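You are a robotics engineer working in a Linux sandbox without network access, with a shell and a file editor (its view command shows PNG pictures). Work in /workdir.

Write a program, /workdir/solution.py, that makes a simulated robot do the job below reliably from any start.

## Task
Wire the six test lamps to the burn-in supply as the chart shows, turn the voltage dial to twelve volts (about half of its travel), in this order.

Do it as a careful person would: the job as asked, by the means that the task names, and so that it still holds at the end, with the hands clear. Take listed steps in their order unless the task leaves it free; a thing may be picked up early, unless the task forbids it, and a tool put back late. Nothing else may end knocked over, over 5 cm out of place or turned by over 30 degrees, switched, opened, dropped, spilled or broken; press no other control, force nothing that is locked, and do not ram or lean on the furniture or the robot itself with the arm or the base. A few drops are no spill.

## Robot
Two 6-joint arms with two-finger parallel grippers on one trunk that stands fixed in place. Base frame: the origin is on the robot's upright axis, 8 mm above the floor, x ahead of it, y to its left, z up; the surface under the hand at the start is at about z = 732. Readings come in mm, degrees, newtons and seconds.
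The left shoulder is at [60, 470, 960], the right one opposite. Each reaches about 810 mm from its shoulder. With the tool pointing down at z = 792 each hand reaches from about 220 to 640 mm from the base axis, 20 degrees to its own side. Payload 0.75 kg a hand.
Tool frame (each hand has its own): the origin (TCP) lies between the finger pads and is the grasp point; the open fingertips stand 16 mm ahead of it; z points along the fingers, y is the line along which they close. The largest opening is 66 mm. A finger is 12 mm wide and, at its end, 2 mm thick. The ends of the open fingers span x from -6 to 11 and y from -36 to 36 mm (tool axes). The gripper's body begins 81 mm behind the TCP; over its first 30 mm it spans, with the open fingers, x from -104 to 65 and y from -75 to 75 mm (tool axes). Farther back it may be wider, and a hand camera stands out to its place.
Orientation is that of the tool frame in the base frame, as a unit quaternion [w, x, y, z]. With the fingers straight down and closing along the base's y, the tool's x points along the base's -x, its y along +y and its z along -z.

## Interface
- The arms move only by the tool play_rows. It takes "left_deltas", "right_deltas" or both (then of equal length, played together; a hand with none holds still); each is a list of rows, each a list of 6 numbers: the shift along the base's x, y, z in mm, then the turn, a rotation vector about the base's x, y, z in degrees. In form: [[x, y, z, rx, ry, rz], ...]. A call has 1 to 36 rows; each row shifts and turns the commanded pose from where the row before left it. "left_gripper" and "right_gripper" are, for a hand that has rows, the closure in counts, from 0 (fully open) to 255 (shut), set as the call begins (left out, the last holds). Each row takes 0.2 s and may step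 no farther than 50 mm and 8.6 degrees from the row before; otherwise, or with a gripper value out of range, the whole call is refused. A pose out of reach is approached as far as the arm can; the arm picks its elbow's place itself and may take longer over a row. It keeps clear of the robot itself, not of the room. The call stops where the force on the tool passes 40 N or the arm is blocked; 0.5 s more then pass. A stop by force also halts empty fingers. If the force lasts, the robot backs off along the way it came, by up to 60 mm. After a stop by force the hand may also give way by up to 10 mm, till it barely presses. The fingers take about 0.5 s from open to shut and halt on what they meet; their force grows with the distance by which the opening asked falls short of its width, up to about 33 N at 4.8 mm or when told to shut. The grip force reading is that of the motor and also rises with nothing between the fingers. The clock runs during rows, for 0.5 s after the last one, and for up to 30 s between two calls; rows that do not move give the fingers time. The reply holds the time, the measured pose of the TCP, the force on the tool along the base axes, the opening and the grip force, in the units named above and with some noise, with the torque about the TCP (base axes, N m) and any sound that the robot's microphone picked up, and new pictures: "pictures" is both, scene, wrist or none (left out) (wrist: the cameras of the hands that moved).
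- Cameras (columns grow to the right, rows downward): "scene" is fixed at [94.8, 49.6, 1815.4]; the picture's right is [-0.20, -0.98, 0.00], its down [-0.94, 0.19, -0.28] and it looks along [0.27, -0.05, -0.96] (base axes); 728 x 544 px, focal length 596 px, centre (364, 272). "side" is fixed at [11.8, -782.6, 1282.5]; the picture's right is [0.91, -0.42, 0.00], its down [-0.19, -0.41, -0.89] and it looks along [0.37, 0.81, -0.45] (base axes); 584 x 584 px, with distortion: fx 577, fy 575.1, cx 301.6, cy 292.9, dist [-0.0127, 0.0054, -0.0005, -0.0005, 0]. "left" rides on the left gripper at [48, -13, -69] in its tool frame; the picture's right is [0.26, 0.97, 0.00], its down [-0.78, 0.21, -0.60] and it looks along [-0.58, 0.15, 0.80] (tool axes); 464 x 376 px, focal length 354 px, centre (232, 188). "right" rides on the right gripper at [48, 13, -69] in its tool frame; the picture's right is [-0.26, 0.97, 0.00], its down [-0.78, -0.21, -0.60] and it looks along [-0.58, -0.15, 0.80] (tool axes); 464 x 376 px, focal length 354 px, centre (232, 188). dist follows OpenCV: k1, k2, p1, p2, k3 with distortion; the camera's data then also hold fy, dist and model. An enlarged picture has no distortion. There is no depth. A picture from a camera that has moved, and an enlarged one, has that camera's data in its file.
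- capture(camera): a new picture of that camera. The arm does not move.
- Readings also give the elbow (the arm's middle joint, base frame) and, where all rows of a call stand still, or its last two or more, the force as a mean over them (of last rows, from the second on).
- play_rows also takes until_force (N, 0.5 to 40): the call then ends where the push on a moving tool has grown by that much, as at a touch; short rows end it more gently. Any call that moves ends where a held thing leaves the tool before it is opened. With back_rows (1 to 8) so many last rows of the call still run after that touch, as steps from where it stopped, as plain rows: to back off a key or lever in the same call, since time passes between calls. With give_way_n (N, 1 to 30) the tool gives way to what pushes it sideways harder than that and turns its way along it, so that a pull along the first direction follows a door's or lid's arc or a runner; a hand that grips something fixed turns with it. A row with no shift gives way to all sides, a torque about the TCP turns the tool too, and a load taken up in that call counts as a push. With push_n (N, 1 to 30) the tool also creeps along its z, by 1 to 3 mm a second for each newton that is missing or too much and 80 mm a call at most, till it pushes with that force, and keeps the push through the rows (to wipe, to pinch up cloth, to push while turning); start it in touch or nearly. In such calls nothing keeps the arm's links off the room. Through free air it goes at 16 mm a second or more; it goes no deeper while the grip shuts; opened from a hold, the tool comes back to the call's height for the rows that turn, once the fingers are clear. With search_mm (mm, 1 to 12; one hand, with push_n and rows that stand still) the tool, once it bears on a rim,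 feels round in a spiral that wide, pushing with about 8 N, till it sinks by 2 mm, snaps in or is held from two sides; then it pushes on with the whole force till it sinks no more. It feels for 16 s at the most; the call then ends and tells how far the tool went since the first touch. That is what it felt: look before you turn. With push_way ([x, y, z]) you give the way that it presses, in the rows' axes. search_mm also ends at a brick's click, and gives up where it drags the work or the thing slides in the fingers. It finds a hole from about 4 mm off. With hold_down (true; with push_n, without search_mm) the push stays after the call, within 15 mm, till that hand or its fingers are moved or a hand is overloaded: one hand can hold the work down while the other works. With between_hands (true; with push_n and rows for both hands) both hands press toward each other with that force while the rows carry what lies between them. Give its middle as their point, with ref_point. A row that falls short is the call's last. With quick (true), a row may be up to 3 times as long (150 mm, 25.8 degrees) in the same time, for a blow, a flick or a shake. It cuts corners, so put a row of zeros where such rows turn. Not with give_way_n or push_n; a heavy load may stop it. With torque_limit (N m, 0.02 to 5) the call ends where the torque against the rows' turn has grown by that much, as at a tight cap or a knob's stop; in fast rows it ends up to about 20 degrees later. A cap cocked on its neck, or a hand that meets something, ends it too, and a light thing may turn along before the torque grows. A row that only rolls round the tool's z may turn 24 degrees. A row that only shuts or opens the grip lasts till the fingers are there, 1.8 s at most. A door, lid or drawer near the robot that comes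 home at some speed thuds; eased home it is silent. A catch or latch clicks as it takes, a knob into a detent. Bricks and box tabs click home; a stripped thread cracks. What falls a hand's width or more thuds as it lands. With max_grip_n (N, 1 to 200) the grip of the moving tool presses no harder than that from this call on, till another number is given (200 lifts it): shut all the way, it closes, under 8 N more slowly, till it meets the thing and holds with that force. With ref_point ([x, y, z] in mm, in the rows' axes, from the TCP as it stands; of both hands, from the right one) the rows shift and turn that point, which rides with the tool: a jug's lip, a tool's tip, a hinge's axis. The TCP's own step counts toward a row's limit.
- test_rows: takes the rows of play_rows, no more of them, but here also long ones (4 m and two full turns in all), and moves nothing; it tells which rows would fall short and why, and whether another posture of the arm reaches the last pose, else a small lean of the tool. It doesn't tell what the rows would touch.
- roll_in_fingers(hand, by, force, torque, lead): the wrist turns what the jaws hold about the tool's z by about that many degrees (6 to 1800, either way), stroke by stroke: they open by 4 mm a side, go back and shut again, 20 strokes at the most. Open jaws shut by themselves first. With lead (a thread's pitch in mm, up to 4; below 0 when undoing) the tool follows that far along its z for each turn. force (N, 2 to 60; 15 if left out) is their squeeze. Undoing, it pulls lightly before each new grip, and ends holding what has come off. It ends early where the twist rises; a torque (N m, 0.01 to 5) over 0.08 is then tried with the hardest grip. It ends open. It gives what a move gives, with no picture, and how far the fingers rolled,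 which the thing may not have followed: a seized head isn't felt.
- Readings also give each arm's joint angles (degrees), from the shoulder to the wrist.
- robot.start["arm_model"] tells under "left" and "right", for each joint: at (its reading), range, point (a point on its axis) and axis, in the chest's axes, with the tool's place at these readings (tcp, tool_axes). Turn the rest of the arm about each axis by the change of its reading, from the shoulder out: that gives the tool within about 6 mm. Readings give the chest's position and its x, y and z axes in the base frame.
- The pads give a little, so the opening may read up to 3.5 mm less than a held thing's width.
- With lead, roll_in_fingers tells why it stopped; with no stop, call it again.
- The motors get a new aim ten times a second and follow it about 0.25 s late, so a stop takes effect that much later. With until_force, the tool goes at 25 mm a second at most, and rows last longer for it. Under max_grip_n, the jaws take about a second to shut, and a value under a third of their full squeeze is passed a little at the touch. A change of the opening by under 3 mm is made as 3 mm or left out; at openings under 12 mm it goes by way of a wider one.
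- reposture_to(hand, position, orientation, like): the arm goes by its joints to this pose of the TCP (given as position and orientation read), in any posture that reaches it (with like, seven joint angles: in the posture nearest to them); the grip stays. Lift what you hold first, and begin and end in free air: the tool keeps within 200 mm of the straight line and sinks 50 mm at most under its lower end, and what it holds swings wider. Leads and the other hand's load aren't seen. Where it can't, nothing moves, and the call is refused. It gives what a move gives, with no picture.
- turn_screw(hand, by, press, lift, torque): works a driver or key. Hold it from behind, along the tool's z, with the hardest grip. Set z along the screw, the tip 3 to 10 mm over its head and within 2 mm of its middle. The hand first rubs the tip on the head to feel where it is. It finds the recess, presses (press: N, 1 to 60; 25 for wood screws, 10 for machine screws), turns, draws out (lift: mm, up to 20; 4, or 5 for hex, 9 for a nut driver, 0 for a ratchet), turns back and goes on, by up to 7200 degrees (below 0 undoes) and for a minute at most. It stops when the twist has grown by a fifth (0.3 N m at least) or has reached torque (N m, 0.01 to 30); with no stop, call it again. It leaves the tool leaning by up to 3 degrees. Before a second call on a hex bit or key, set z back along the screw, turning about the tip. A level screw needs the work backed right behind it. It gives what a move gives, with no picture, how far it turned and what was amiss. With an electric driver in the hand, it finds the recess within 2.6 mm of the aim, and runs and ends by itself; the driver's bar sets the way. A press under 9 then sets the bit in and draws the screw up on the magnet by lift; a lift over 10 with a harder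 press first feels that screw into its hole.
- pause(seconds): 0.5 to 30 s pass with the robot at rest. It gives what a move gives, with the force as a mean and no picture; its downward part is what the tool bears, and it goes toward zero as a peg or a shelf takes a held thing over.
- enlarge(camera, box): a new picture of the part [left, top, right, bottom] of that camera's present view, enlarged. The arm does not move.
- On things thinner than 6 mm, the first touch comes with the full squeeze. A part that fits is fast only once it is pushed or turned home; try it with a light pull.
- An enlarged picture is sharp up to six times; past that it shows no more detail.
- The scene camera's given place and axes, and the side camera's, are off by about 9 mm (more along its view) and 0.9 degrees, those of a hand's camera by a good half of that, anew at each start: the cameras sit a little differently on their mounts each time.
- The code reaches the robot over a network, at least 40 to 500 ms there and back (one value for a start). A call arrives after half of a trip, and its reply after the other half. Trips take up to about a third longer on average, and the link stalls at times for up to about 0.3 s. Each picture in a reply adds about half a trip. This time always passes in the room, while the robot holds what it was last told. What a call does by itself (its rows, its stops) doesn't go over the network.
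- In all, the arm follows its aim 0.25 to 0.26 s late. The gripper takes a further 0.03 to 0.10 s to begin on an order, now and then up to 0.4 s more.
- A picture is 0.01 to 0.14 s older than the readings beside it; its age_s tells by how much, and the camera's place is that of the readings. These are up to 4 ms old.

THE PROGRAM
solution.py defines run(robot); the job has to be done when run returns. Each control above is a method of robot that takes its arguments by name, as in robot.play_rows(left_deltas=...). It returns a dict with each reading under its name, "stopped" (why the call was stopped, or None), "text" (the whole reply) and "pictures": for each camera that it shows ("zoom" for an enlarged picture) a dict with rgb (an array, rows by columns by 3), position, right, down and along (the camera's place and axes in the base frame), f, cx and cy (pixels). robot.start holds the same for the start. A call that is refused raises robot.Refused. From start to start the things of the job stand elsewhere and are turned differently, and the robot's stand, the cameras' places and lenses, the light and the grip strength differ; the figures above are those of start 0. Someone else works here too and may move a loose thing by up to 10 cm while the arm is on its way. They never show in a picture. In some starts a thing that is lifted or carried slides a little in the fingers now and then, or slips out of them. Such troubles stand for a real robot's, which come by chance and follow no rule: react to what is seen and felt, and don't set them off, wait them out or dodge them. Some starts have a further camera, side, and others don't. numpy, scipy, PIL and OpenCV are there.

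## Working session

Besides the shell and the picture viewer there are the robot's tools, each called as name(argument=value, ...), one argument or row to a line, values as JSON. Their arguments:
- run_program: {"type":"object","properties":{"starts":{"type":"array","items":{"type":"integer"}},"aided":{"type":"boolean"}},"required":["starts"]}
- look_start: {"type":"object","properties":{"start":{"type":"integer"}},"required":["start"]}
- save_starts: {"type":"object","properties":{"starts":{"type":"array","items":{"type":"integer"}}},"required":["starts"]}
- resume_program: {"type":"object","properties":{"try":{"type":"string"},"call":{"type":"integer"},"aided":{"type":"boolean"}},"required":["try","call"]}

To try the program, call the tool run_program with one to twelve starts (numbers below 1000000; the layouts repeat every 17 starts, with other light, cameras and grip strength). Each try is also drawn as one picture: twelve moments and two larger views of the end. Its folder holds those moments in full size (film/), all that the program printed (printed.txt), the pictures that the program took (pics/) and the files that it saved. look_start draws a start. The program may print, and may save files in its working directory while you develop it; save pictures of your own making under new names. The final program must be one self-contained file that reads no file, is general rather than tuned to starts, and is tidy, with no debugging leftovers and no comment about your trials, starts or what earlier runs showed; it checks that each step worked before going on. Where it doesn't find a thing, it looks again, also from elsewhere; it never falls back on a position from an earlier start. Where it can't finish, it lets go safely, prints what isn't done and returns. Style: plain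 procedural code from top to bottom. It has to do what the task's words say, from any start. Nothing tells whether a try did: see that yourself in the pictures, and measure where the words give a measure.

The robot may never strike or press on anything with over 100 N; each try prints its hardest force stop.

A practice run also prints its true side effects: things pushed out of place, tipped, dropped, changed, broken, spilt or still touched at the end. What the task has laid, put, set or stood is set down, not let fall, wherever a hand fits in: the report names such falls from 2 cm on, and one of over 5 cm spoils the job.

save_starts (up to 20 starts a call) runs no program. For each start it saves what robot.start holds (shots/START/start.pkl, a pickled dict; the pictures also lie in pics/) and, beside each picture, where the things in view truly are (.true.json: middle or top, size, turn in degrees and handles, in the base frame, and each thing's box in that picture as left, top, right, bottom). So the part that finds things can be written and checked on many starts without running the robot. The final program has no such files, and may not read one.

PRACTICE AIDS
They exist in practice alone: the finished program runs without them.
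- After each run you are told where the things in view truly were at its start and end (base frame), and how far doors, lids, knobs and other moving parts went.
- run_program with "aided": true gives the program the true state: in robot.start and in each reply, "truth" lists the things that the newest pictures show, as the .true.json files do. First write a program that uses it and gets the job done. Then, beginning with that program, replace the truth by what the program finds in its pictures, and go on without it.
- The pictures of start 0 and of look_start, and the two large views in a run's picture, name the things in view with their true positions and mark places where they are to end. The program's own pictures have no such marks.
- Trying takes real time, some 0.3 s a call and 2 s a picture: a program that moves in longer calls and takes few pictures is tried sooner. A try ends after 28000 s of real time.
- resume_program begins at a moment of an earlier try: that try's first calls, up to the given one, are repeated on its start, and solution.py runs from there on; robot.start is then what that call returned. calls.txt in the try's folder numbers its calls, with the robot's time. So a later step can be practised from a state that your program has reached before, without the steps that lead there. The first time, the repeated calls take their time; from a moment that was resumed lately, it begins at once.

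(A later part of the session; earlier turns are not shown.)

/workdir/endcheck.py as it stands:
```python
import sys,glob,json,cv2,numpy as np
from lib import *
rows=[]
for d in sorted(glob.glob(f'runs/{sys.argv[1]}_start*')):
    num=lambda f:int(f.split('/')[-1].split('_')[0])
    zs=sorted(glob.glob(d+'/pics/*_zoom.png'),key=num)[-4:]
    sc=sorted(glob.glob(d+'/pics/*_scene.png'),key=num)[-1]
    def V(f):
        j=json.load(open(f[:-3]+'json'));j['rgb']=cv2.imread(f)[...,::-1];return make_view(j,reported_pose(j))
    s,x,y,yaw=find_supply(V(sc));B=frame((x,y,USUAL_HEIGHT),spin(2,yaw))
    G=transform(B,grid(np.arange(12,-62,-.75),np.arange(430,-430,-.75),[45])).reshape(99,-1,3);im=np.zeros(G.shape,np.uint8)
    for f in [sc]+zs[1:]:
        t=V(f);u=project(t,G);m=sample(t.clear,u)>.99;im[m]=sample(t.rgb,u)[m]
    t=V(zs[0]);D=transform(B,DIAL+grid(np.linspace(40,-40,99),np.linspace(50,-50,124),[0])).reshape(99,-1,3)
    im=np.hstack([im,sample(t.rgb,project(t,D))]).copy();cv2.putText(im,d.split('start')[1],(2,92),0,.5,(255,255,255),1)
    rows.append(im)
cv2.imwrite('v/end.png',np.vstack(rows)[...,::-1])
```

run_program(
  starts=[147,148,149,151,154,169,170,174,243,176,229,201],
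)

```text
start 147: the program ran to its end; ended at 1256 s after 660 calls; force stops 0; side effects: none; picture: runs/046_start147/film.png
truly, at the start (base frame, mm): red lead middle [339.0, 63.0, 734.0]; red plug middle [357.0, 314.0, 737.0], turned 91.0 degrees; red plug middle [355.0, -185.0, 737.0], turned -75.0 degrees; yellow lead middle [305.0, -116.0, 734.0]; yellow plug middle [292.0, 136.0, 737.0], turned -56.0 degrees; yellow plug middle [322.0, -367.0, 737.0], turned 0.0 degrees; blue lead middle [451.0, -39.0, 734.0]; blue plug middle [474.0, 212.0, 737.0], turned -79.0 degrees; blue plug middle [427.0, -290.0, 737.0], turned -81.0 degrees; white lead middle [284.0, -52.0, 734.0]; white plug middle [330.0, 193.0, 737.0], turned 85.0 degrees; white plug middle [261.0, -297.0, 737.0], turned -92.0 degrees; green lead middle [413.0, 14.0, 734.0]; green plug middle [440.0, 264.0, 737.0], turned -90.0 degrees; green plug middle [385.0, -237.0, 737.0], turned -57.0 degrees; black lead middle [344.0, -9.0, 734.0]
truly, at the end (base frame, mm): red lead middle [386.0, 231.0, 749.0]; red plug middle [501.0, 387.0, 776.0], turned 7.0 degrees; red plug middle [473.0, 62.0, 776.0], turned 166.0 degrees; yellow lead middle [374.0, 143.0, 755.0]; yellow plug middle [493.0, 293.0, 776.0], turned 175.0 degrees; yellow plug middle [465.0, -22.0, 776.0], turned 85.0 degrees; blue lead middle [367.0, 200.0, 751.0]; blue plug middle [484.0, 199.0, 776.0], turned -39.0 degrees; blue plug middle [475.0, 104.0, 775.0], turned -168.0 degrees; white lead middle [344.0, -104.0, 750.0]; white plug middle [468.0, 20.0, 776.0], turned 81.0 degrees; white plug middle [449.0, -200.0, 776.0], turned -51.0 degrees; green lead middle [336.0, -227.0, 752.0]; green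 plug middle [458.0, -106.0, 776.0], turned 14.0 degrees; green plug middle [441.0, -295.0, 776.0], turned 76.0 degrees; black lead middle [344.0, -218.0, 753.0]
The six lamps are wired as the chart shows, and the dial stands at twelve volts.

start 148: the program ran to its end; ended at 1283 s after 675 calls; force stops 0; side effects: none; picture: runs/046_start148/film.png
truly, at the start (base frame, mm): red lead middle [424.0, 152.0, 745.0]; red plug middle [364.0, 395.0, 749.0], turned -174.0 degrees; red plug middle [494.0, -87.0, 751.0], turned 20.0 degrees; yellow lead middle [311.0, -5.0, 745.0]; yellow plug middle [301.0, 247.0, 749.0], turned -61.0 degrees; yellow plug middle [321.0, -256.0, 749.0], turned -54.0 degrees; blue lead middle [472.0, -59.0, 745.0]; blue plug middle [446.0, 188.0, 749.0], turned 119.0 degrees; blue plug middle [472.0, -308.0, 749.0], turned 165.0 degrees; white lead middle [398.0, -79.0, 746.0]; white plug middle [393.0, 160.0, 749.0], turned -130.0 degrees; white plug middle [380.0, -323.0, 749.0], turned -114.0 degrees; green lead middle [476.0, 10.0, 746.0]; green plug middle [475.0, 261.0, 749.0], turned 39.0 degrees; green plug middle [481.0, -240.0, 749.0], turned -89.0 degrees; black lead middle [380.0, 40.0, 745.0]
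truly, at the end (base frame, mm): red lead middle [385.0, 247.0, 761.0]; red plug middle [475.0, 416.0, 787.0], turned 122.0 degrees; red plug middle [498.0, 91.0, 787.0], turned 163.0 degrees; yellow lead middle [389.0, 154.0, 762.0]; yellow plug middle [483.0, 322.0, 787.0], turned -26.0 degrees; yellow plug middle [504.0, 7.0, 787.0], turned 94.0 degrees; blue lead middle [364.0, 165.0, 763.0]; blue plug middle [489.0, 227.0, 787.0], turned -155.0 degrees; blue plug middle [494.0, 132.0, 787.0], turned -91.0 degrees; white lead middle [387.0, -72.0, 763.0]; white plug middle [501.0, 48.0, 787.0], turned 92.0 degrees; white plug middle [516.0, -172.0, 787.0], turned -169.0 degrees; green lead middle [392.0, -190.0, 762.0]; green plug middle [509.0, -78.0, 787.0], turned 2.0 degrees; green plug middle [523.0, -267.0, 787.0], turned -172.0 degrees; black lead middle [417.0, -208.0, 760.0]
The six lamps are wired as the chart shows, and the dial stands at twelve volts.

start 149: the program ran to its end; ended at 1450 s after 668 calls; force stops 1, the hardest at 40 N; side effects: none; picture: runs/046_start149/film.png
truly, at the start (base frame, mm): red lead middle [449.0, 172.0, 741.0]; red plug middle [426.0, 422.0, 745.0], turned -163.0 degrees; red plug middle [461.0, -78.0, 745.0], turned -104.0 degrees; yellow lead middle [354.0, 31.0, 741.0]; yellow plug middle [347.0, 283.0, 745.0], turned -62.0 degrees; yellow plug middle [360.0, -220.0, 745.0], turned -55.0 degrees; blue lead middle [534.0, 48.0, 741.0]; blue plug middle [518.0, 300.0, 745.0], turned 60.0 degrees; blue plug middle [551.0, -203.0, 745.0], turned 106.0 degrees; white lead middle [423.0, -120.0, 741.0]; white plug middle [403.0, 131.0, 745.0], turned -80.0 degrees; white plug middle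 [443.0, -371.0, 745.0], turned -46.0 degrees; green lead middle [494.0, -31.0, 741.0]; green plug middle [493.0, 221.0, 745.0], turned -88.0 degrees; green plug middle [496.0, -282.0, 745.0], turned -39.0 degrees; black lead middle [459.0, 48.0, 743.0]
truly, at the end (base frame, mm): red lead middle [432.0, 270.0, 758.0]; red plug middle [522.0, 442.0, 784.0], turned 178.0 degrees; red plug middle [544.0, 116.0, 783.0], turned -167.0 degrees; yellow lead middle [433.0, 179.0, 762.0]; yellow plug middle [528.0, 347.0, 784.0], turned -163.0 degrees; yellow plug middle [549.0, 32.0, 783.0], turned 99.0 degrees; blue lead middle [417.0, 233.0, 758.0]; blue plug middle [535.0, 252.0, 784.0], turned 59.0 degrees; blue plug middle [540.0, 158.0, 783.0], turned -147.0 degrees; white lead middle [432.0, -46.0, 759.0]; white plug middle [546.0, 73.0, 783.0], turned 93.0 degrees; white plug middle [561.0, -147.0, 784.0], turned -115.0 degrees; green lead middle [436.0, -161.0, 758.0]; green plug middle [554.0, -52.0, 783.0], turned 87.0 degrees; green plug middle [567.0, -241.0, 783.0], turned -138.0 degrees; black lead middle [461.0, -181.0, 758.0]
The six lamps are wired as the chart shows, and the dial stands at twelve volts.

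start 151: the program ran to its end; ended at 1141 s after 622 calls; force stops 0; side effects: none; picture: runs/046_start151/film.png
truly, at the start (base frame, mm): red lead middle [343.0, 60.0, 741.0]; red plug middle [343.0, 312.0, 744.0], turned -81.0 degrees; red plug middle [338.0, -191.0, 744.0], turned -68.0 degrees; yellow lead middle [258.0, -86.0, 740.0]; yellow plug middle [276.0, 165.0, 744.0], turned -67.0 degrees; yellow plug middle [240.0, -337.0, 744.0], turned -61.0 degrees; blue lead middle [427.0, -18.0, 740.0]; blue plug middle [444.0, 234.0, 744.0], turned -76.0 degrees; blue plug middle [410.0, -269.0, 744.0], turned -77.0 degrees; white lead middle [294.0, -175.0, 740.0]; white plug middle [308.0, 77.0, 744.0], turned -89.0 degrees; white plug middle [280.0, -426.0, 744.0], turned -56.0 degrees; green lead middle [406.0, 70.0, 740.0]; green plug middle [437.0, 320.0, 744.0], turned -95.0 degrees; green plug middle [375.0, -180.0, 744.0], turned -53.0 degrees; black lead middle [332.0, -97.0, 740.0]
truly, at the end (base frame, mm): red lead middle [365.0, 189.0, 755.0]; red plug middle [480.0, 343.0, 782.0], turned -6.0 degrees; red plug middle [453.0, 18.0, 782.0], turned 170.0 degrees; yellow lead middle [355.0, 97.0, 758.0]; yellow plug middle [472.0, 249.0, 782.0], turned -24.0 degrees; yellow plug middle [448.0, -66.0, 782.0], turned 97.0 degrees; blue lead middle [331.0, 112.0, 758.0]; blue plug middle [464.0, 154.0, 782.0], turned -98.0 degrees; blue plug middle [457.0, 59.0, 782.0], turned -169.0 degrees; white lead middle [320.0, -129.0, 757.0]; white plug middle [451.0, -25.0, 782.0], turned 83.0 degrees; white plug middle [433.0, -245.0, 783.0], turned -37.0 degrees; green lead middle [308.0, -242.0, 758.0]; green plug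 middle [441.0, -150.0, 782.0], turned 22.0 degrees; green plug middle [425.0, -339.0, 783.0], turned 79.0 degrees; black lead middle [330.0, -266.0, 756.0]
The six lamps are wired as the chart shows, and the dial stands at twelve volts.

start 154: the program ran to its end; ended at 1520 s after 745 calls; force stops 0; side effects: none; picture: runs/046_start154/film.png
truly, at the start (base frame, mm): red lead middle [411.0, 175.0, 745.0]; red plug middle [389.0, 425.0, 748.0], turned -81.0 degrees; red plug middle [435.0, -76.0, 748.0], turned -88.0 degrees; yellow lead middle [259.0, 11.0, 744.0]; yellow plug middle [258.0, 263.0, 748.0], turned -63.0 degrees; yellow plug middle [260.0, -241.0, 748.0], turned -56.0 degrees; blue lead middle [426.0, 22.0, 745.0]; blue plug middle [423.0, 272.0, 748.0], turned -83.0 degrees; blue plug middle [418.0, -229.0, 748.0], turned -80.0 degrees; white lead middle [302.0, -93.0, 744.0]; white plug middle [292.0, 158.0, 748.0], turned -82.0 degrees; white plug middle [311.0, -345.0, 748.0], turned -49.0 degrees; green lead middle [403.0, 112.0, 746.0]; green plug middle [447.0, 342.0, 748.0], turned -31.0 degrees; green plug middle [390.0, -111.0, 748.0], turned -77.0 degrees; black lead middle [347.0, -34.0, 744.0]
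truly, at the end (base frame, mm): red lead middle [358.0, 271.0, 760.0]; red plug middle [465.0, 433.0, 786.0], turned -78.0 degrees; red plug middle [454.0, 107.0, 786.0], turned 111.0 degrees; yellow lead middle [349.0, 181.0, 765.0]; yellow plug middle [461.0, 338.0, 787.0], turned -164.0 degrees; yellow plug middle [450.0, 23.0, 786.0], turned -163.0 degrees; blue lead middle [340.0, 235.0, 761.0]; blue plug middle [459.0, 244.0, 786.0], turned -58.0 degrees; blue plug middle [455.0, 148.0, 786.0], turned 178.0 degrees; white lead middle [326.0, -44.0, 763.0]; white plug middle [452.0, 65.0, 786.0], turned -27.0 degrees; white plug middle [445.0, -156.0, 787.0], turned -53.0 degrees; green lead middle [320.0, -159.0, 761.0]; green plug middle [448.0, -61.0, 786.0], turned 50.0 degrees; green plug middle [442.0, -251.0, 786.0], turned -175.0 degrees; black lead middle [342.0, -181.0, 761.0]
The six lamps are wired as the chart shows, and the dial stands at twelve volts.

start 169: the program ran to its end; ended at 1427 s after 712 calls; force stops 0; side effects: none; picture: runs/046_start169/film.png
truly, at the start (base frame, mm): red lead middle [412.0, 70.0, 753.0]; red plug middle [405.0, 313.0, 755.0], turned -132.0 degrees; red plug middle [419.0, -174.0, 755.0], turned -101.0 degrees; yellow lead middle [371.0, -91.0, 752.0]; yellow plug middle [315.0, 152.0, 755.0], turned 81.0 degrees; yellow plug middle [411.0, -338.0, 755.0], turned -65.0 degrees; blue lead middle [473.0, 59.0, 752.0]; blue plug middle [464.0, 311.0, 755.0], turned -71.0 degrees; blue plug middle [482.0, -193.0, 755.0], turned -73.0 degrees; white lead middle [335.0, -9.0, 753.0]; white plug middle [330.0, 242.0, 755.0], turned 12.0 degrees; white plug middle [346.0, -259.0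, 755.0], turned -106.0 degrees; green lead middle [441.0, 69.0, 752.0]; green plug middle [432.0, 320.0, 755.0], turned -81.0 degrees; green plug middle [449.0, -183.0, 755.0], turned -47.0 degrees; black lead middle [416.0, -24.0, 752.0]
truly, at the end (base frame, mm): red lead middle [394.0, 254.0, 769.0]; red plug middle [490.0, 420.0, 795.0], turned -167.0 degrees; red plug middle [500.0, 93.0, 794.0], turned 94.0 degrees; yellow lead middle [394.0, 161.0, 770.0]; yellow plug middle [494.0, 325.0, 794.0], turned -62.0 degrees; yellow plug middle [504.0, 9.0, 794.0], turned 93.0 degrees; blue lead middle [370.0, 173.0, 769.0]; blue plug middle [497.0, 230.0, 794.0], turned -32.0 degrees; blue plug middle [500.0, 135.0, 794.0], turned 180.0 degrees; white lead middle [383.0, -67.0, 769.0]; white plug middle [501.0, 50.0, 794.0], turned 90.0 degrees; white plug middle [509.0, -170.0, 794.0], turned -30.0 degrees; green lead middle [384.0, -179.0, 769.0]; green plug middle [506.0, -75.0, 794.0], turned 90.0 degrees; green plug middle [511.0, -265.0, 794.0], turned -87.0 degrees; black lead middle [409.0, -201.0, 768.0]
The six lamps are wired as the chart shows, and the dial stands at twelve volts.

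start 170: the program ran to its end; ended at 1191 s after 620 calls; force stops 0; side effects: none; picture: runs/046_start170/film.png
truly, at the start (base frame, mm): red lead middle [380.0, 93.0, 734.0]; red plug middle [390.0, 344.0, 737.0], turned -97.0 degrees; red plug middle [370.0, -158.0, 737.0], turned -35.0 degrees; yellow lead middle [326.0, -150.0, 735.0]; yellow plug middle [281.0, 96.0, 737.0], turned -5.0 degrees; yellow plug middle [369.0, -397.0, 737.0], turned -101.0 degrees; blue lead middle [432.0, -40.0, 734.0]; blue plug middle [436.0, 212.0, 737.0], turned -75.0 degrees; blue plug middle [426.0, -292.0, 737.0], turned -77.0 degrees; white lead middle [310.0, -115.0, 737.0]; white plug middle [319.0, 133.0, 738.0], turned -84.0 degrees; white plug middle [281.0, -363.0, 737.0], turned 175.0 degrees; green lead middle [335.0, -19.0, 734.0]; green plug middle [284.0, 228.0, 737.0], turned -10.0 degrees; green plug middle [380.0, -266.0, 737.0], turned -48.0 degrees; black lead middle [337.0, -43.0, 734.0]
truly, at the end (base frame, mm): red lead middle [362.0, 200.0, 750.0]; red plug middle [466.0, 362.0, 776.0], turned 91.0 degrees; red plug middle [462.0, 35.0, 776.0], turned 158.0 degrees; yellow lead middle [358.0, 108.0, 751.0]; yellow plug middle [466.0, 267.0, 776.0], turned -68.0 degrees; yellow plug middle [460.0, -49.0, 776.0], turned -159.0 degrees; blue lead middle [338.0, 137.0, 753.0]; blue plug middle [463.0, 172.0, 776.0], turned -100.0 degrees; blue plug middle [462.0, 77.0, 776.0], turned -114.0 degrees; white lead middle [357.0, -154.0, 751.0]; white plug middle [460.0, -7.0, 776.0], turned 86.0 degrees; white plug middle [457.0, -228.0, 776.0], turned 79.0 degrees; green lead middle [335.0, -203.0, 752.0]; green plug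 middle [459.0, -133.0, 776.0], turned 14.0 degrees; green plug middle [456.0, -323.0, 776.0], turned 91.0 degrees; black lead middle [355.0, -254.0, 752.0]
The six lamps are wired as the chart shows, and the dial stands at twelve volts.

start 174: the program ran to its end; ended at 1451 s after 715 calls; force stops 0; side effects: none; picture: runs/046_start174/film.png
truly, at the start (base frame, mm): red lead middle [306.0, 64.0, 752.0]; red plug middle [275.0, 313.0, 755.0], turned -79.0 degrees; red plug middle [336.0, -185.0, 755.0], turned -58.0 degrees; yellow lead middle [256.0, -132.0, 752.0]; yellow plug middle [234.0, 119.0, 755.0], turned -58.0 degrees; yellow plug middle [278.0, -383.0, 755.0], turned -52.0 degrees; blue lead middle [390.0, -29.0, 752.0]; blue plug middle [412.0, 222.0, 755.0], turned -91.0 degrees; blue plug middle [368.0, -280.0, 755.0], turned -95.0 degrees; white lead middle [351.0, -101.0, 752.0]; white plug middle [273.0, 131.0, 755.0], turned -80.0 degrees; white plug middle [401.0, -344.0, 755.0], turned 9.0 degrees; green lead middle [368.0, 119.0, 752.0]; green plug middle [350.0, 370.0, 755.0], turned -77.0 degrees; green plug middle [387.0, -132.0, 756.0], turned -85.0 degrees; black lead middle [276.0, -2.0, 752.0]
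truly, at the end (base frame, mm): red lead middle [333.0, 247.0, 769.0]; red plug middle [432.0, 411.0, 794.0], turned 89.0 degrees; red plug middle [437.0, 85.0, 794.0], turned -174.0 degrees; yellow lead middle [331.0, 154.0, 769.0]; yellow plug middle [433.0, 316.0, 794.0], turned 90.0 degrees; yellow plug middle [439.0, 0.0, 794.0], turned -157.0 degrees; blue lead middle [307.0, 165.0, 770.0]; blue plug middle [435.0, 221.0, 794.0], turned -173.0 degrees; blue plug middle [436.0, 126.0, 794.0], turned -154.0 degrees; white lead middle [337.0, -106.0, 768.0]; white plug middle [438.0, 42.0, 794.0], turned 91.0 degrees; white plug middle [441.0, -179.0, 794.0], turned -97.0 degrees; green lead middle [319.0, -157.0, 770.0]; green plug middle [439.0, -84.0, 794.0], turned 20.0 degrees; green plug middle [444.0, -274.0, 794.0], turned -95.0 degrees; black lead middle [341.0, -215.0, 772.0]
The six lamps are wired as the chart shows, and the dial stands at twelve volts.

start 243: the program ran to its end; ended at 1471 s after 666 calls; force stops 0; side effects: none; picture: runs/046_start243/film.png
truly, at the start (base frame, mm): red lead middle [328.0, 138.0, 743.0]; red plug middle [336.0, 390.0, 746.0], turned -47.0 degrees; red plug middle [315.0, -113.0, 746.0], turned -102.0 degrees; yellow lead middle [222.0, 18.0, 742.0]; yellow plug middle [259.0, 267.0, 746.0], turned -72.0 degrees; yellow plug middle [184.0, -231.0, 746.0], turned -65.0 degrees; blue lead middle [399.0, 24.0, 742.0]; blue plug middle [426.0, 271.0, 746.0], turned -68.0 degrees; blue plug middle [366.0, -220.0, 746.0], turned -128.0 degrees; white lead middle [267.0, -32.0, 742.0]; white plug middle [289.0, 219.0, 746.0], turned -89.0 degrees; white plug middle [244.0, -283.0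, 746.0], turned -56.0 degrees; green lead middle [388.0, 75.0, 743.0]; green plug middle [412.0, 324.0, 746.0], turned -113.0 degrees; green plug middle [403.0, -172.0, 746.0], turned -57.0 degrees; black lead middle [313.0, 42.0, 743.0]
truly, at the end (base frame, mm): red lead middle [342.0, 270.0, 759.0]; red plug middle [461.0, 423.0, 785.0], turned -157.0 degrees; red plug middle [426.0, 98.0, 785.0], turned 91.0 degrees; yellow lead middle [328.0, 181.0, 763.0]; yellow plug middle [450.0, 328.0, 784.0], turned 81.0 degrees; yellow plug middle [417.0, 14.0, 784.0], turned 168.0 degrees; blue lead middle [323.0, 236.0, 759.0]; blue plug middle [440.0, 234.0, 785.0], turned -42.0 degrees; blue plug middle [431.0, 140.0, 785.0], turned 100.0 degrees; white lead middle [288.0, -44.0, 761.0]; white plug middle [422.0, 56.0, 784.0], turned -76.0 degrees; white plug middle [399.0, -164.0, 785.0], turned 69.0 degrees; green lead middle [272.0, -160.0, 759.0]; green plug middle [408.0, -70.0, 784.0], turned -2.0 degrees; green plug middle [387.0, -258.0, 785.0], turned -126.0 degrees; black lead middle [294.0, -181.0, 759.0]
The six lamps are wired as the chart shows, and the dial stands at twelve volts.

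start 176: the program ran to its end; ended at 1547 s after 708 calls; force stops 0; side effects: none; picture: runs/046_start176/film.png
truly, at the start (base frame, mm): red lead middle [407.0, 206.0, 751.0]; red plug middle [437.0, 456.0, 755.0], turned -113.0 degrees; red plug middle [376.0, -44.0, 755.0], turned -58.0 degrees; yellow lead middle [282.0, -25.0, 751.0]; yellow plug middle [298.0, 226.0, 755.0], turned -67.0 degrees; yellow plug middle [266.0, -276.0, 755.0], turned -60.0 degrees; blue lead middle [454.0, 69.0, 751.0]; blue plug middle [469.0, 320.0, 755.0], turned -77.0 degrees; blue plug middle [438.0, -182.0, 755.0], turned -79.0 degrees; white lead middle [306.0, 39.0, 751.0]; white plug middle [331.0, 289.0, 755.0], turned -93.0 degrees; white plug middle [279.0, -212.0, 755.0], turned -58.0 degrees; green lead middle [415.0, 111.0, 751.0]; green plug middle [437.0, 362.0, 755.0], turned -128.0 degrees; green plug middle [392.0, -139.0, 755.0], turned -49.0 degrees; black lead middle [343.0, -12.0, 751.0]
truly, at the end (base frame, mm): red lead middle [389.0, 310.0, 767.0]; red plug middle [504.0, 465.0, 793.0], turned 12.0 degrees; red plug middle [477.0, 139.0, 793.0], turned -167.0 degrees; yellow lead middle [378.0, 218.0, 769.0]; yellow plug middle [496.0, 370.0, 793.0], turned -17.0 degrees; yellow plug middle [470.0, 55.0, 793.0], turned 171.0 degrees; blue lead middle [356.0, 233.0, 769.0]; blue plug middle [489.0, 275.0, 793.0], turned 15.0 degrees; blue plug middle [481.0, 180.0, 793.0], turned -126.0 degrees; white lead middle [356.0, -37.0, 768.0]; white plug middle [473.0, 97.0, 793.0], turned -13.0 degrees; white plug middle [453.0, -123.0, 794.0], turned 9.0 degrees; green lead middle [335.0, -88.0, 769.0]; green plug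 middle [462.0, -29.0, 793.0], turned 83.0 degrees; green plug middle [446.0, -218.0, 793.0], turned -166.0 degrees; black lead middle [349.0, -142.0, 771.0]
The six lamps are wired as the chart shows, and the dial stands at twelve volts.

start 229: the program ran to its end; ended at 1513 s after 778 calls; force stops 2, the hardest at 40 N; side effects: none; picture: runs/046_start229/film.png
truly, at the start (base frame, mm): red lead middle [345.0, 125.0, 741.0]; red plug middle [324.0, 371.0, 742.0], turned -107.0 degrees; red plug middle [368.0, -121.0, 755.0], turned 142.0 degrees; yellow lead middle [234.0, 23.0, 738.0]; yellow plug middle [229.0, 275.0, 742.0], turned -62.0 degrees; yellow plug middle [240.0, -229.0, 742.0], turned -55.0 degrees; blue lead middle [418.0, 50.0, 738.0]; blue plug middle [420.0, 302.0, 742.0], turned -74.0 degrees; blue plug middle [415.0, -202.0, 742.0], turned -76.0 degrees; white lead middle [271.0, 50.0, 738.0]; white plug middle [258.0, 301.0, 742.0], turned -81.0 degrees; white plug middle [283.0, -202.0, 742.0], turned -48.0 degrees; green lead middle [370.0, 135.0, 738.0]; green plug middle [373.0, 387.0, 742.0], turned -87.0 degrees; green plug middle [367.0, -117.0, 742.0], turned 136.0 degrees; black lead middle [351.0, -18.0, 741.0]
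truly, at the end (base frame, mm): red lead middle [333.0, 295.0, 761.0]; red plug middle [429.0, 471.0, 781.0], turned -88.0 degrees; red plug middle [434.0, 144.0, 781.0], turned 132.0 degrees; yellow lead middle [329.0, 214.0, 755.0]; yellow plug middle [431.0, 376.0, 781.0], turned 93.0 degrees; yellow plug middle [437.0, 60.0, 781.0], turned 108.0 degrees; blue lead middle [309.0, 250.0, 753.0]; blue plug middle [433.0, 281.0, 781.0], turned 89.0 degrees; blue plug middle [435.0, 186.0, 780.0], turned 132.0 degrees; white lead middle [316.0, -14.0, 756.0]; white plug middle [436.0, 102.0, 780.0], turned -10.0 degrees; white plug middle [440.0, -119.0, 781.0], turned -83.0 degrees; green lead middle [316.0, -128.0, 756.0]; green plug middle [437.0, -24.0, 781.0], turned 87.0 degrees; green plug middle [443.0, -214.0, 781.0], turned -32.0 degrees; black lead middle [340.0, -149.0, 754.0]
The six lamps are wired as the chart shows, and the dial stands at twelve volts.

start 201: the program ran to its end; ended at 1438 s after 650 calls; force stops 0; side effects: none; picture: runs/046_start201/film.png
truly, at the start (base frame, mm): red lead middle [359.0, 158.0, 746.0]; red plug middle [341.0, 409.0, 750.0], turned -101.0 degrees; red plug middle [377.0, -93.0, 750.0], turned -44.0 degrees; yellow lead middle [318.0, -23.0, 747.0]; yellow plug middle [275.0, 223.0, 750.0], turned 19.0 degrees; yellow plug middle [346.0, -272.0, 750.0], turned -128.0 degrees; blue lead middle [416.0, 42.0, 746.0]; blue plug middle [428.0, 288.0, 750.0], turned -114.0 degrees; blue plug middle [402.0, -206.0, 750.0], turned -64.0 degrees; white lead middle [299.0, 9.0, 746.0]; white plug middle [304.0, 253.0, 750.0], turned -118.0 degrees; white plug middle [291.0, -239.0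, 750.0], turned -49.0 degrees; green lead middle [416.0, 110.0, 747.0]; green plug middle [380.0, 359.0, 750.0], turned -170.0 degrees; green plug middle [462.0, -137.0, 750.0], turned 46.0 degrees; black lead middle [330.0, 92.0, 746.0]
truly, at the end (base frame, mm): red lead middle [343.0, 334.0, 762.0]; red plug middle [434.0, 503.0, 788.0], turned 94.0 degrees; red plug middle [454.0, 177.0, 788.0], turned 128.0 degrees; yellow lead middle [345.0, 242.0, 763.0]; yellow plug middle [440.0, 408.0, 788.0], turned 44.0 degrees; yellow plug middle [460.0, 93.0, 788.0], turned 169.0 degrees; blue lead middle [321.0, 252.0, 764.0]; blue plug middle [446.0, 314.0, 788.0], turned -44.0 degrees; blue plug middle [452.0, 219.0, 788.0], turned -166.0 degrees; white lead middle [343.0, 14.0, 764.0]; white plug middle [457.0, 135.0, 788.0], turned -23.0 degrees; white plug middle [472.0, -86.0, 788.0], turned -71.0 degrees; green lead middle [348.0, -100.0, 763.0]; green plug middle [466.0, 9.0, 788.0], turned 92.0 degrees; green plug middle [478.0, -180.0, 788.0], turned -107.0 degrees; black lead middle [372.0, -120.0, 762.0]
The six lamps are wired as the chart shows, and the dial stands at twelve volts.
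```

```bash
cd /workdir; python endcheck.py 046; cmp solution.py runs/046_start201/solution.py && echo same; grep -n "#" solution.py | grep -v -- "-----" | cut -c1-140; tail -24 solution.py
```

```text
same
24:# The rig: the supply and the lamp holders are screwed down in one row.
32:# A plug, measured from the middle of its body.
35:# A lead that lies stretched out, from the middle of one plug to the middle of the other.
37:# A pin that has got this far past the front of a box is in the bore of its socket.
40:# The tool's frame is taken between the ends of the fingers; this is their place from the TCP.
167:# How far each joint's aim has to lead it before friction lets it go.
169:# Give of each joint under load, in radians for a N mm.
171:# Spread of an arm's unknowns: joint offsets, sag of four joints, shift and turn of its camera.
376:# How far all edges of one kind may seem shifted together, as the light plays on their rounding.
594:# For each colour, weights for a pixel's red, green and blue, and for the least and the greatest of these.
744:# Where the left hand may rest, in the base frame: x, y, z and yaw. The right one rests in the mirror image.
900:# The chart leans back behind the supply. Each row has a holder's letter, a lead's colour and a socket's number.
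902:# The printed colours, as shares of the paper's white.
905:# The chart's letters and numbers, at 2.5 mm a dot.
981:# How far the hand stops over a plug, and a pin before its socket, to be looked at.
983:# The upper front corner of the plate that bears the arms, with a margin, in the base frame.
985:# Within this distance from the bench's middle, a hand can turn any way without meeting the wall.
1146:# The patch of bench that a plug and the fingers beside it need, in the plug's frame.
1358:# Where the left hand looks for missing plugs: x, y, z, yaw and tilt.
1664:# The way of a hoisted plug: how far before its spot, how high, and what share of its turn upward it has made.
1754:# The pushes (N) and radii (mm) with which a pin that does not enter is stirred, one after the other.
1756:# The same for a pin that sticks in the bore.
1889:# The middle of the top of the dial's bar. Its white stripe points along x at twelve volts.
    return False


# ---------------------------------------------------------------- the job

def run(robot):
    """Takes the steps in order, each only if the one before it is seen to have worked."""
    job = make_job(robot)
    steps = [(locate_rig, "finding the supply"), (read_chart, "reading the chart"),
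             (wire_lamps, "wiring the lamps"), (set_dial, "setting the dial to twelve volts"),
             (wire_lamps, "making sure that the lamps are still wired")]
    try:
        while steps and steps[0][0](job):
            steps.pop(0)
    except robot.Refused as refusal:
        print("A move was refused:", refusal)
        for arm in job.arms:
            let_go(job, arm)
    park(job, job.arms)
    if steps:
        print("Not done:", ", ".join(words for _, words in steps))
        print("Sockets without their plug:", " ".join(name for name in SOCKET_Y if name not in job.wired) or "none")
    else:
        print("The six lamps are wired as the chart shows, and the dial stands at twelve volts.")
```

View /workdir/v/end.png

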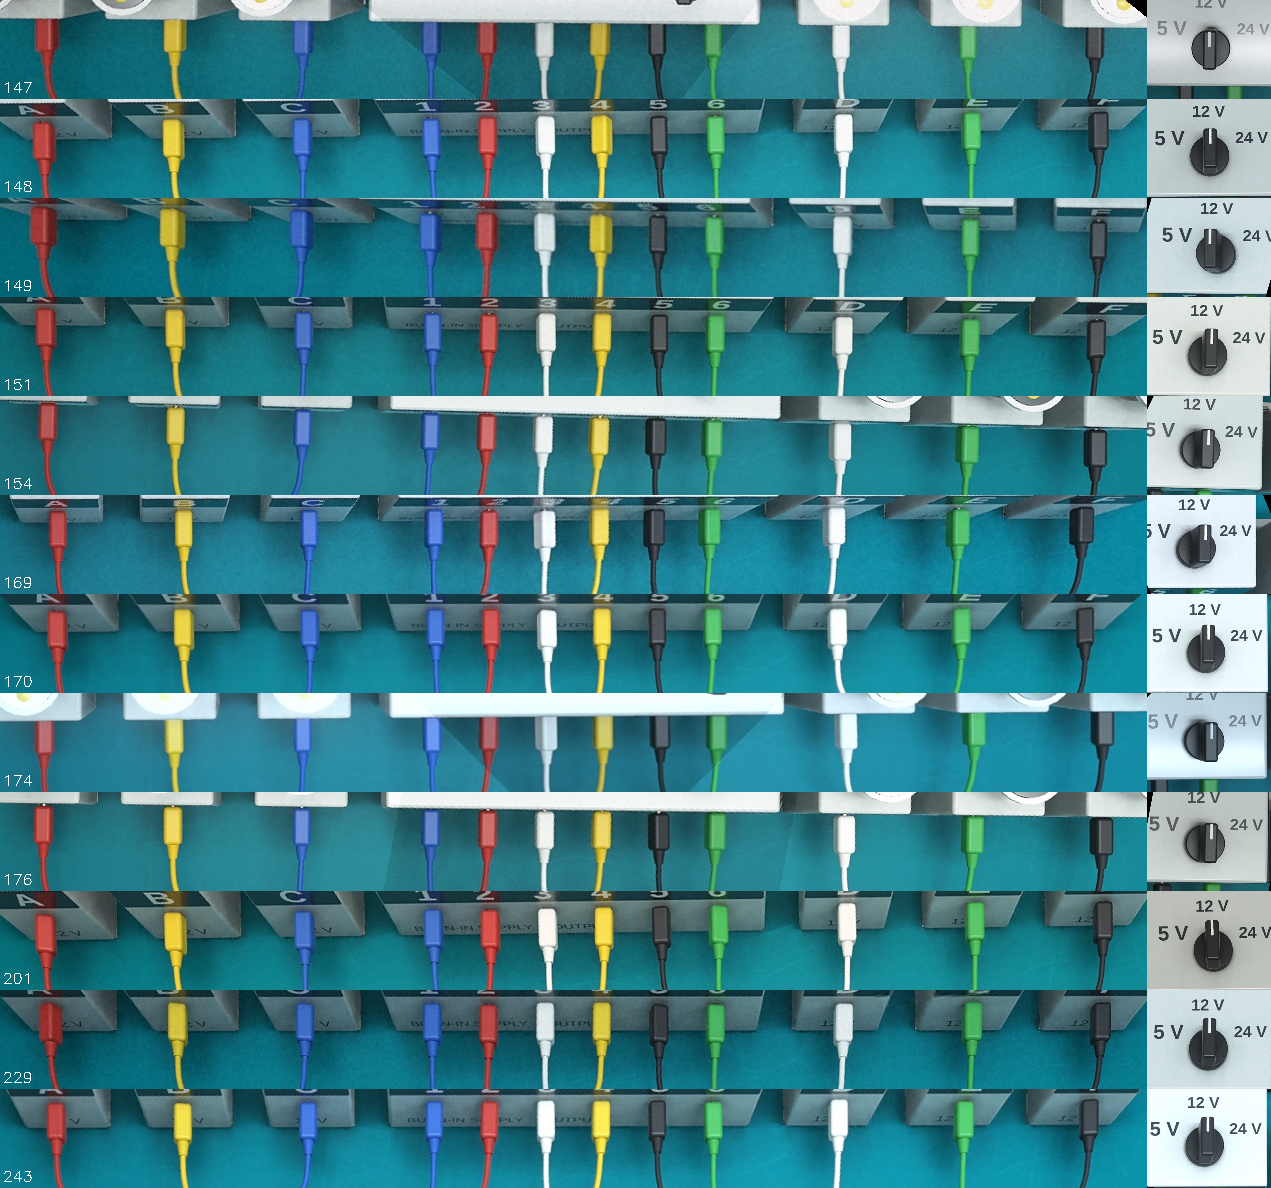

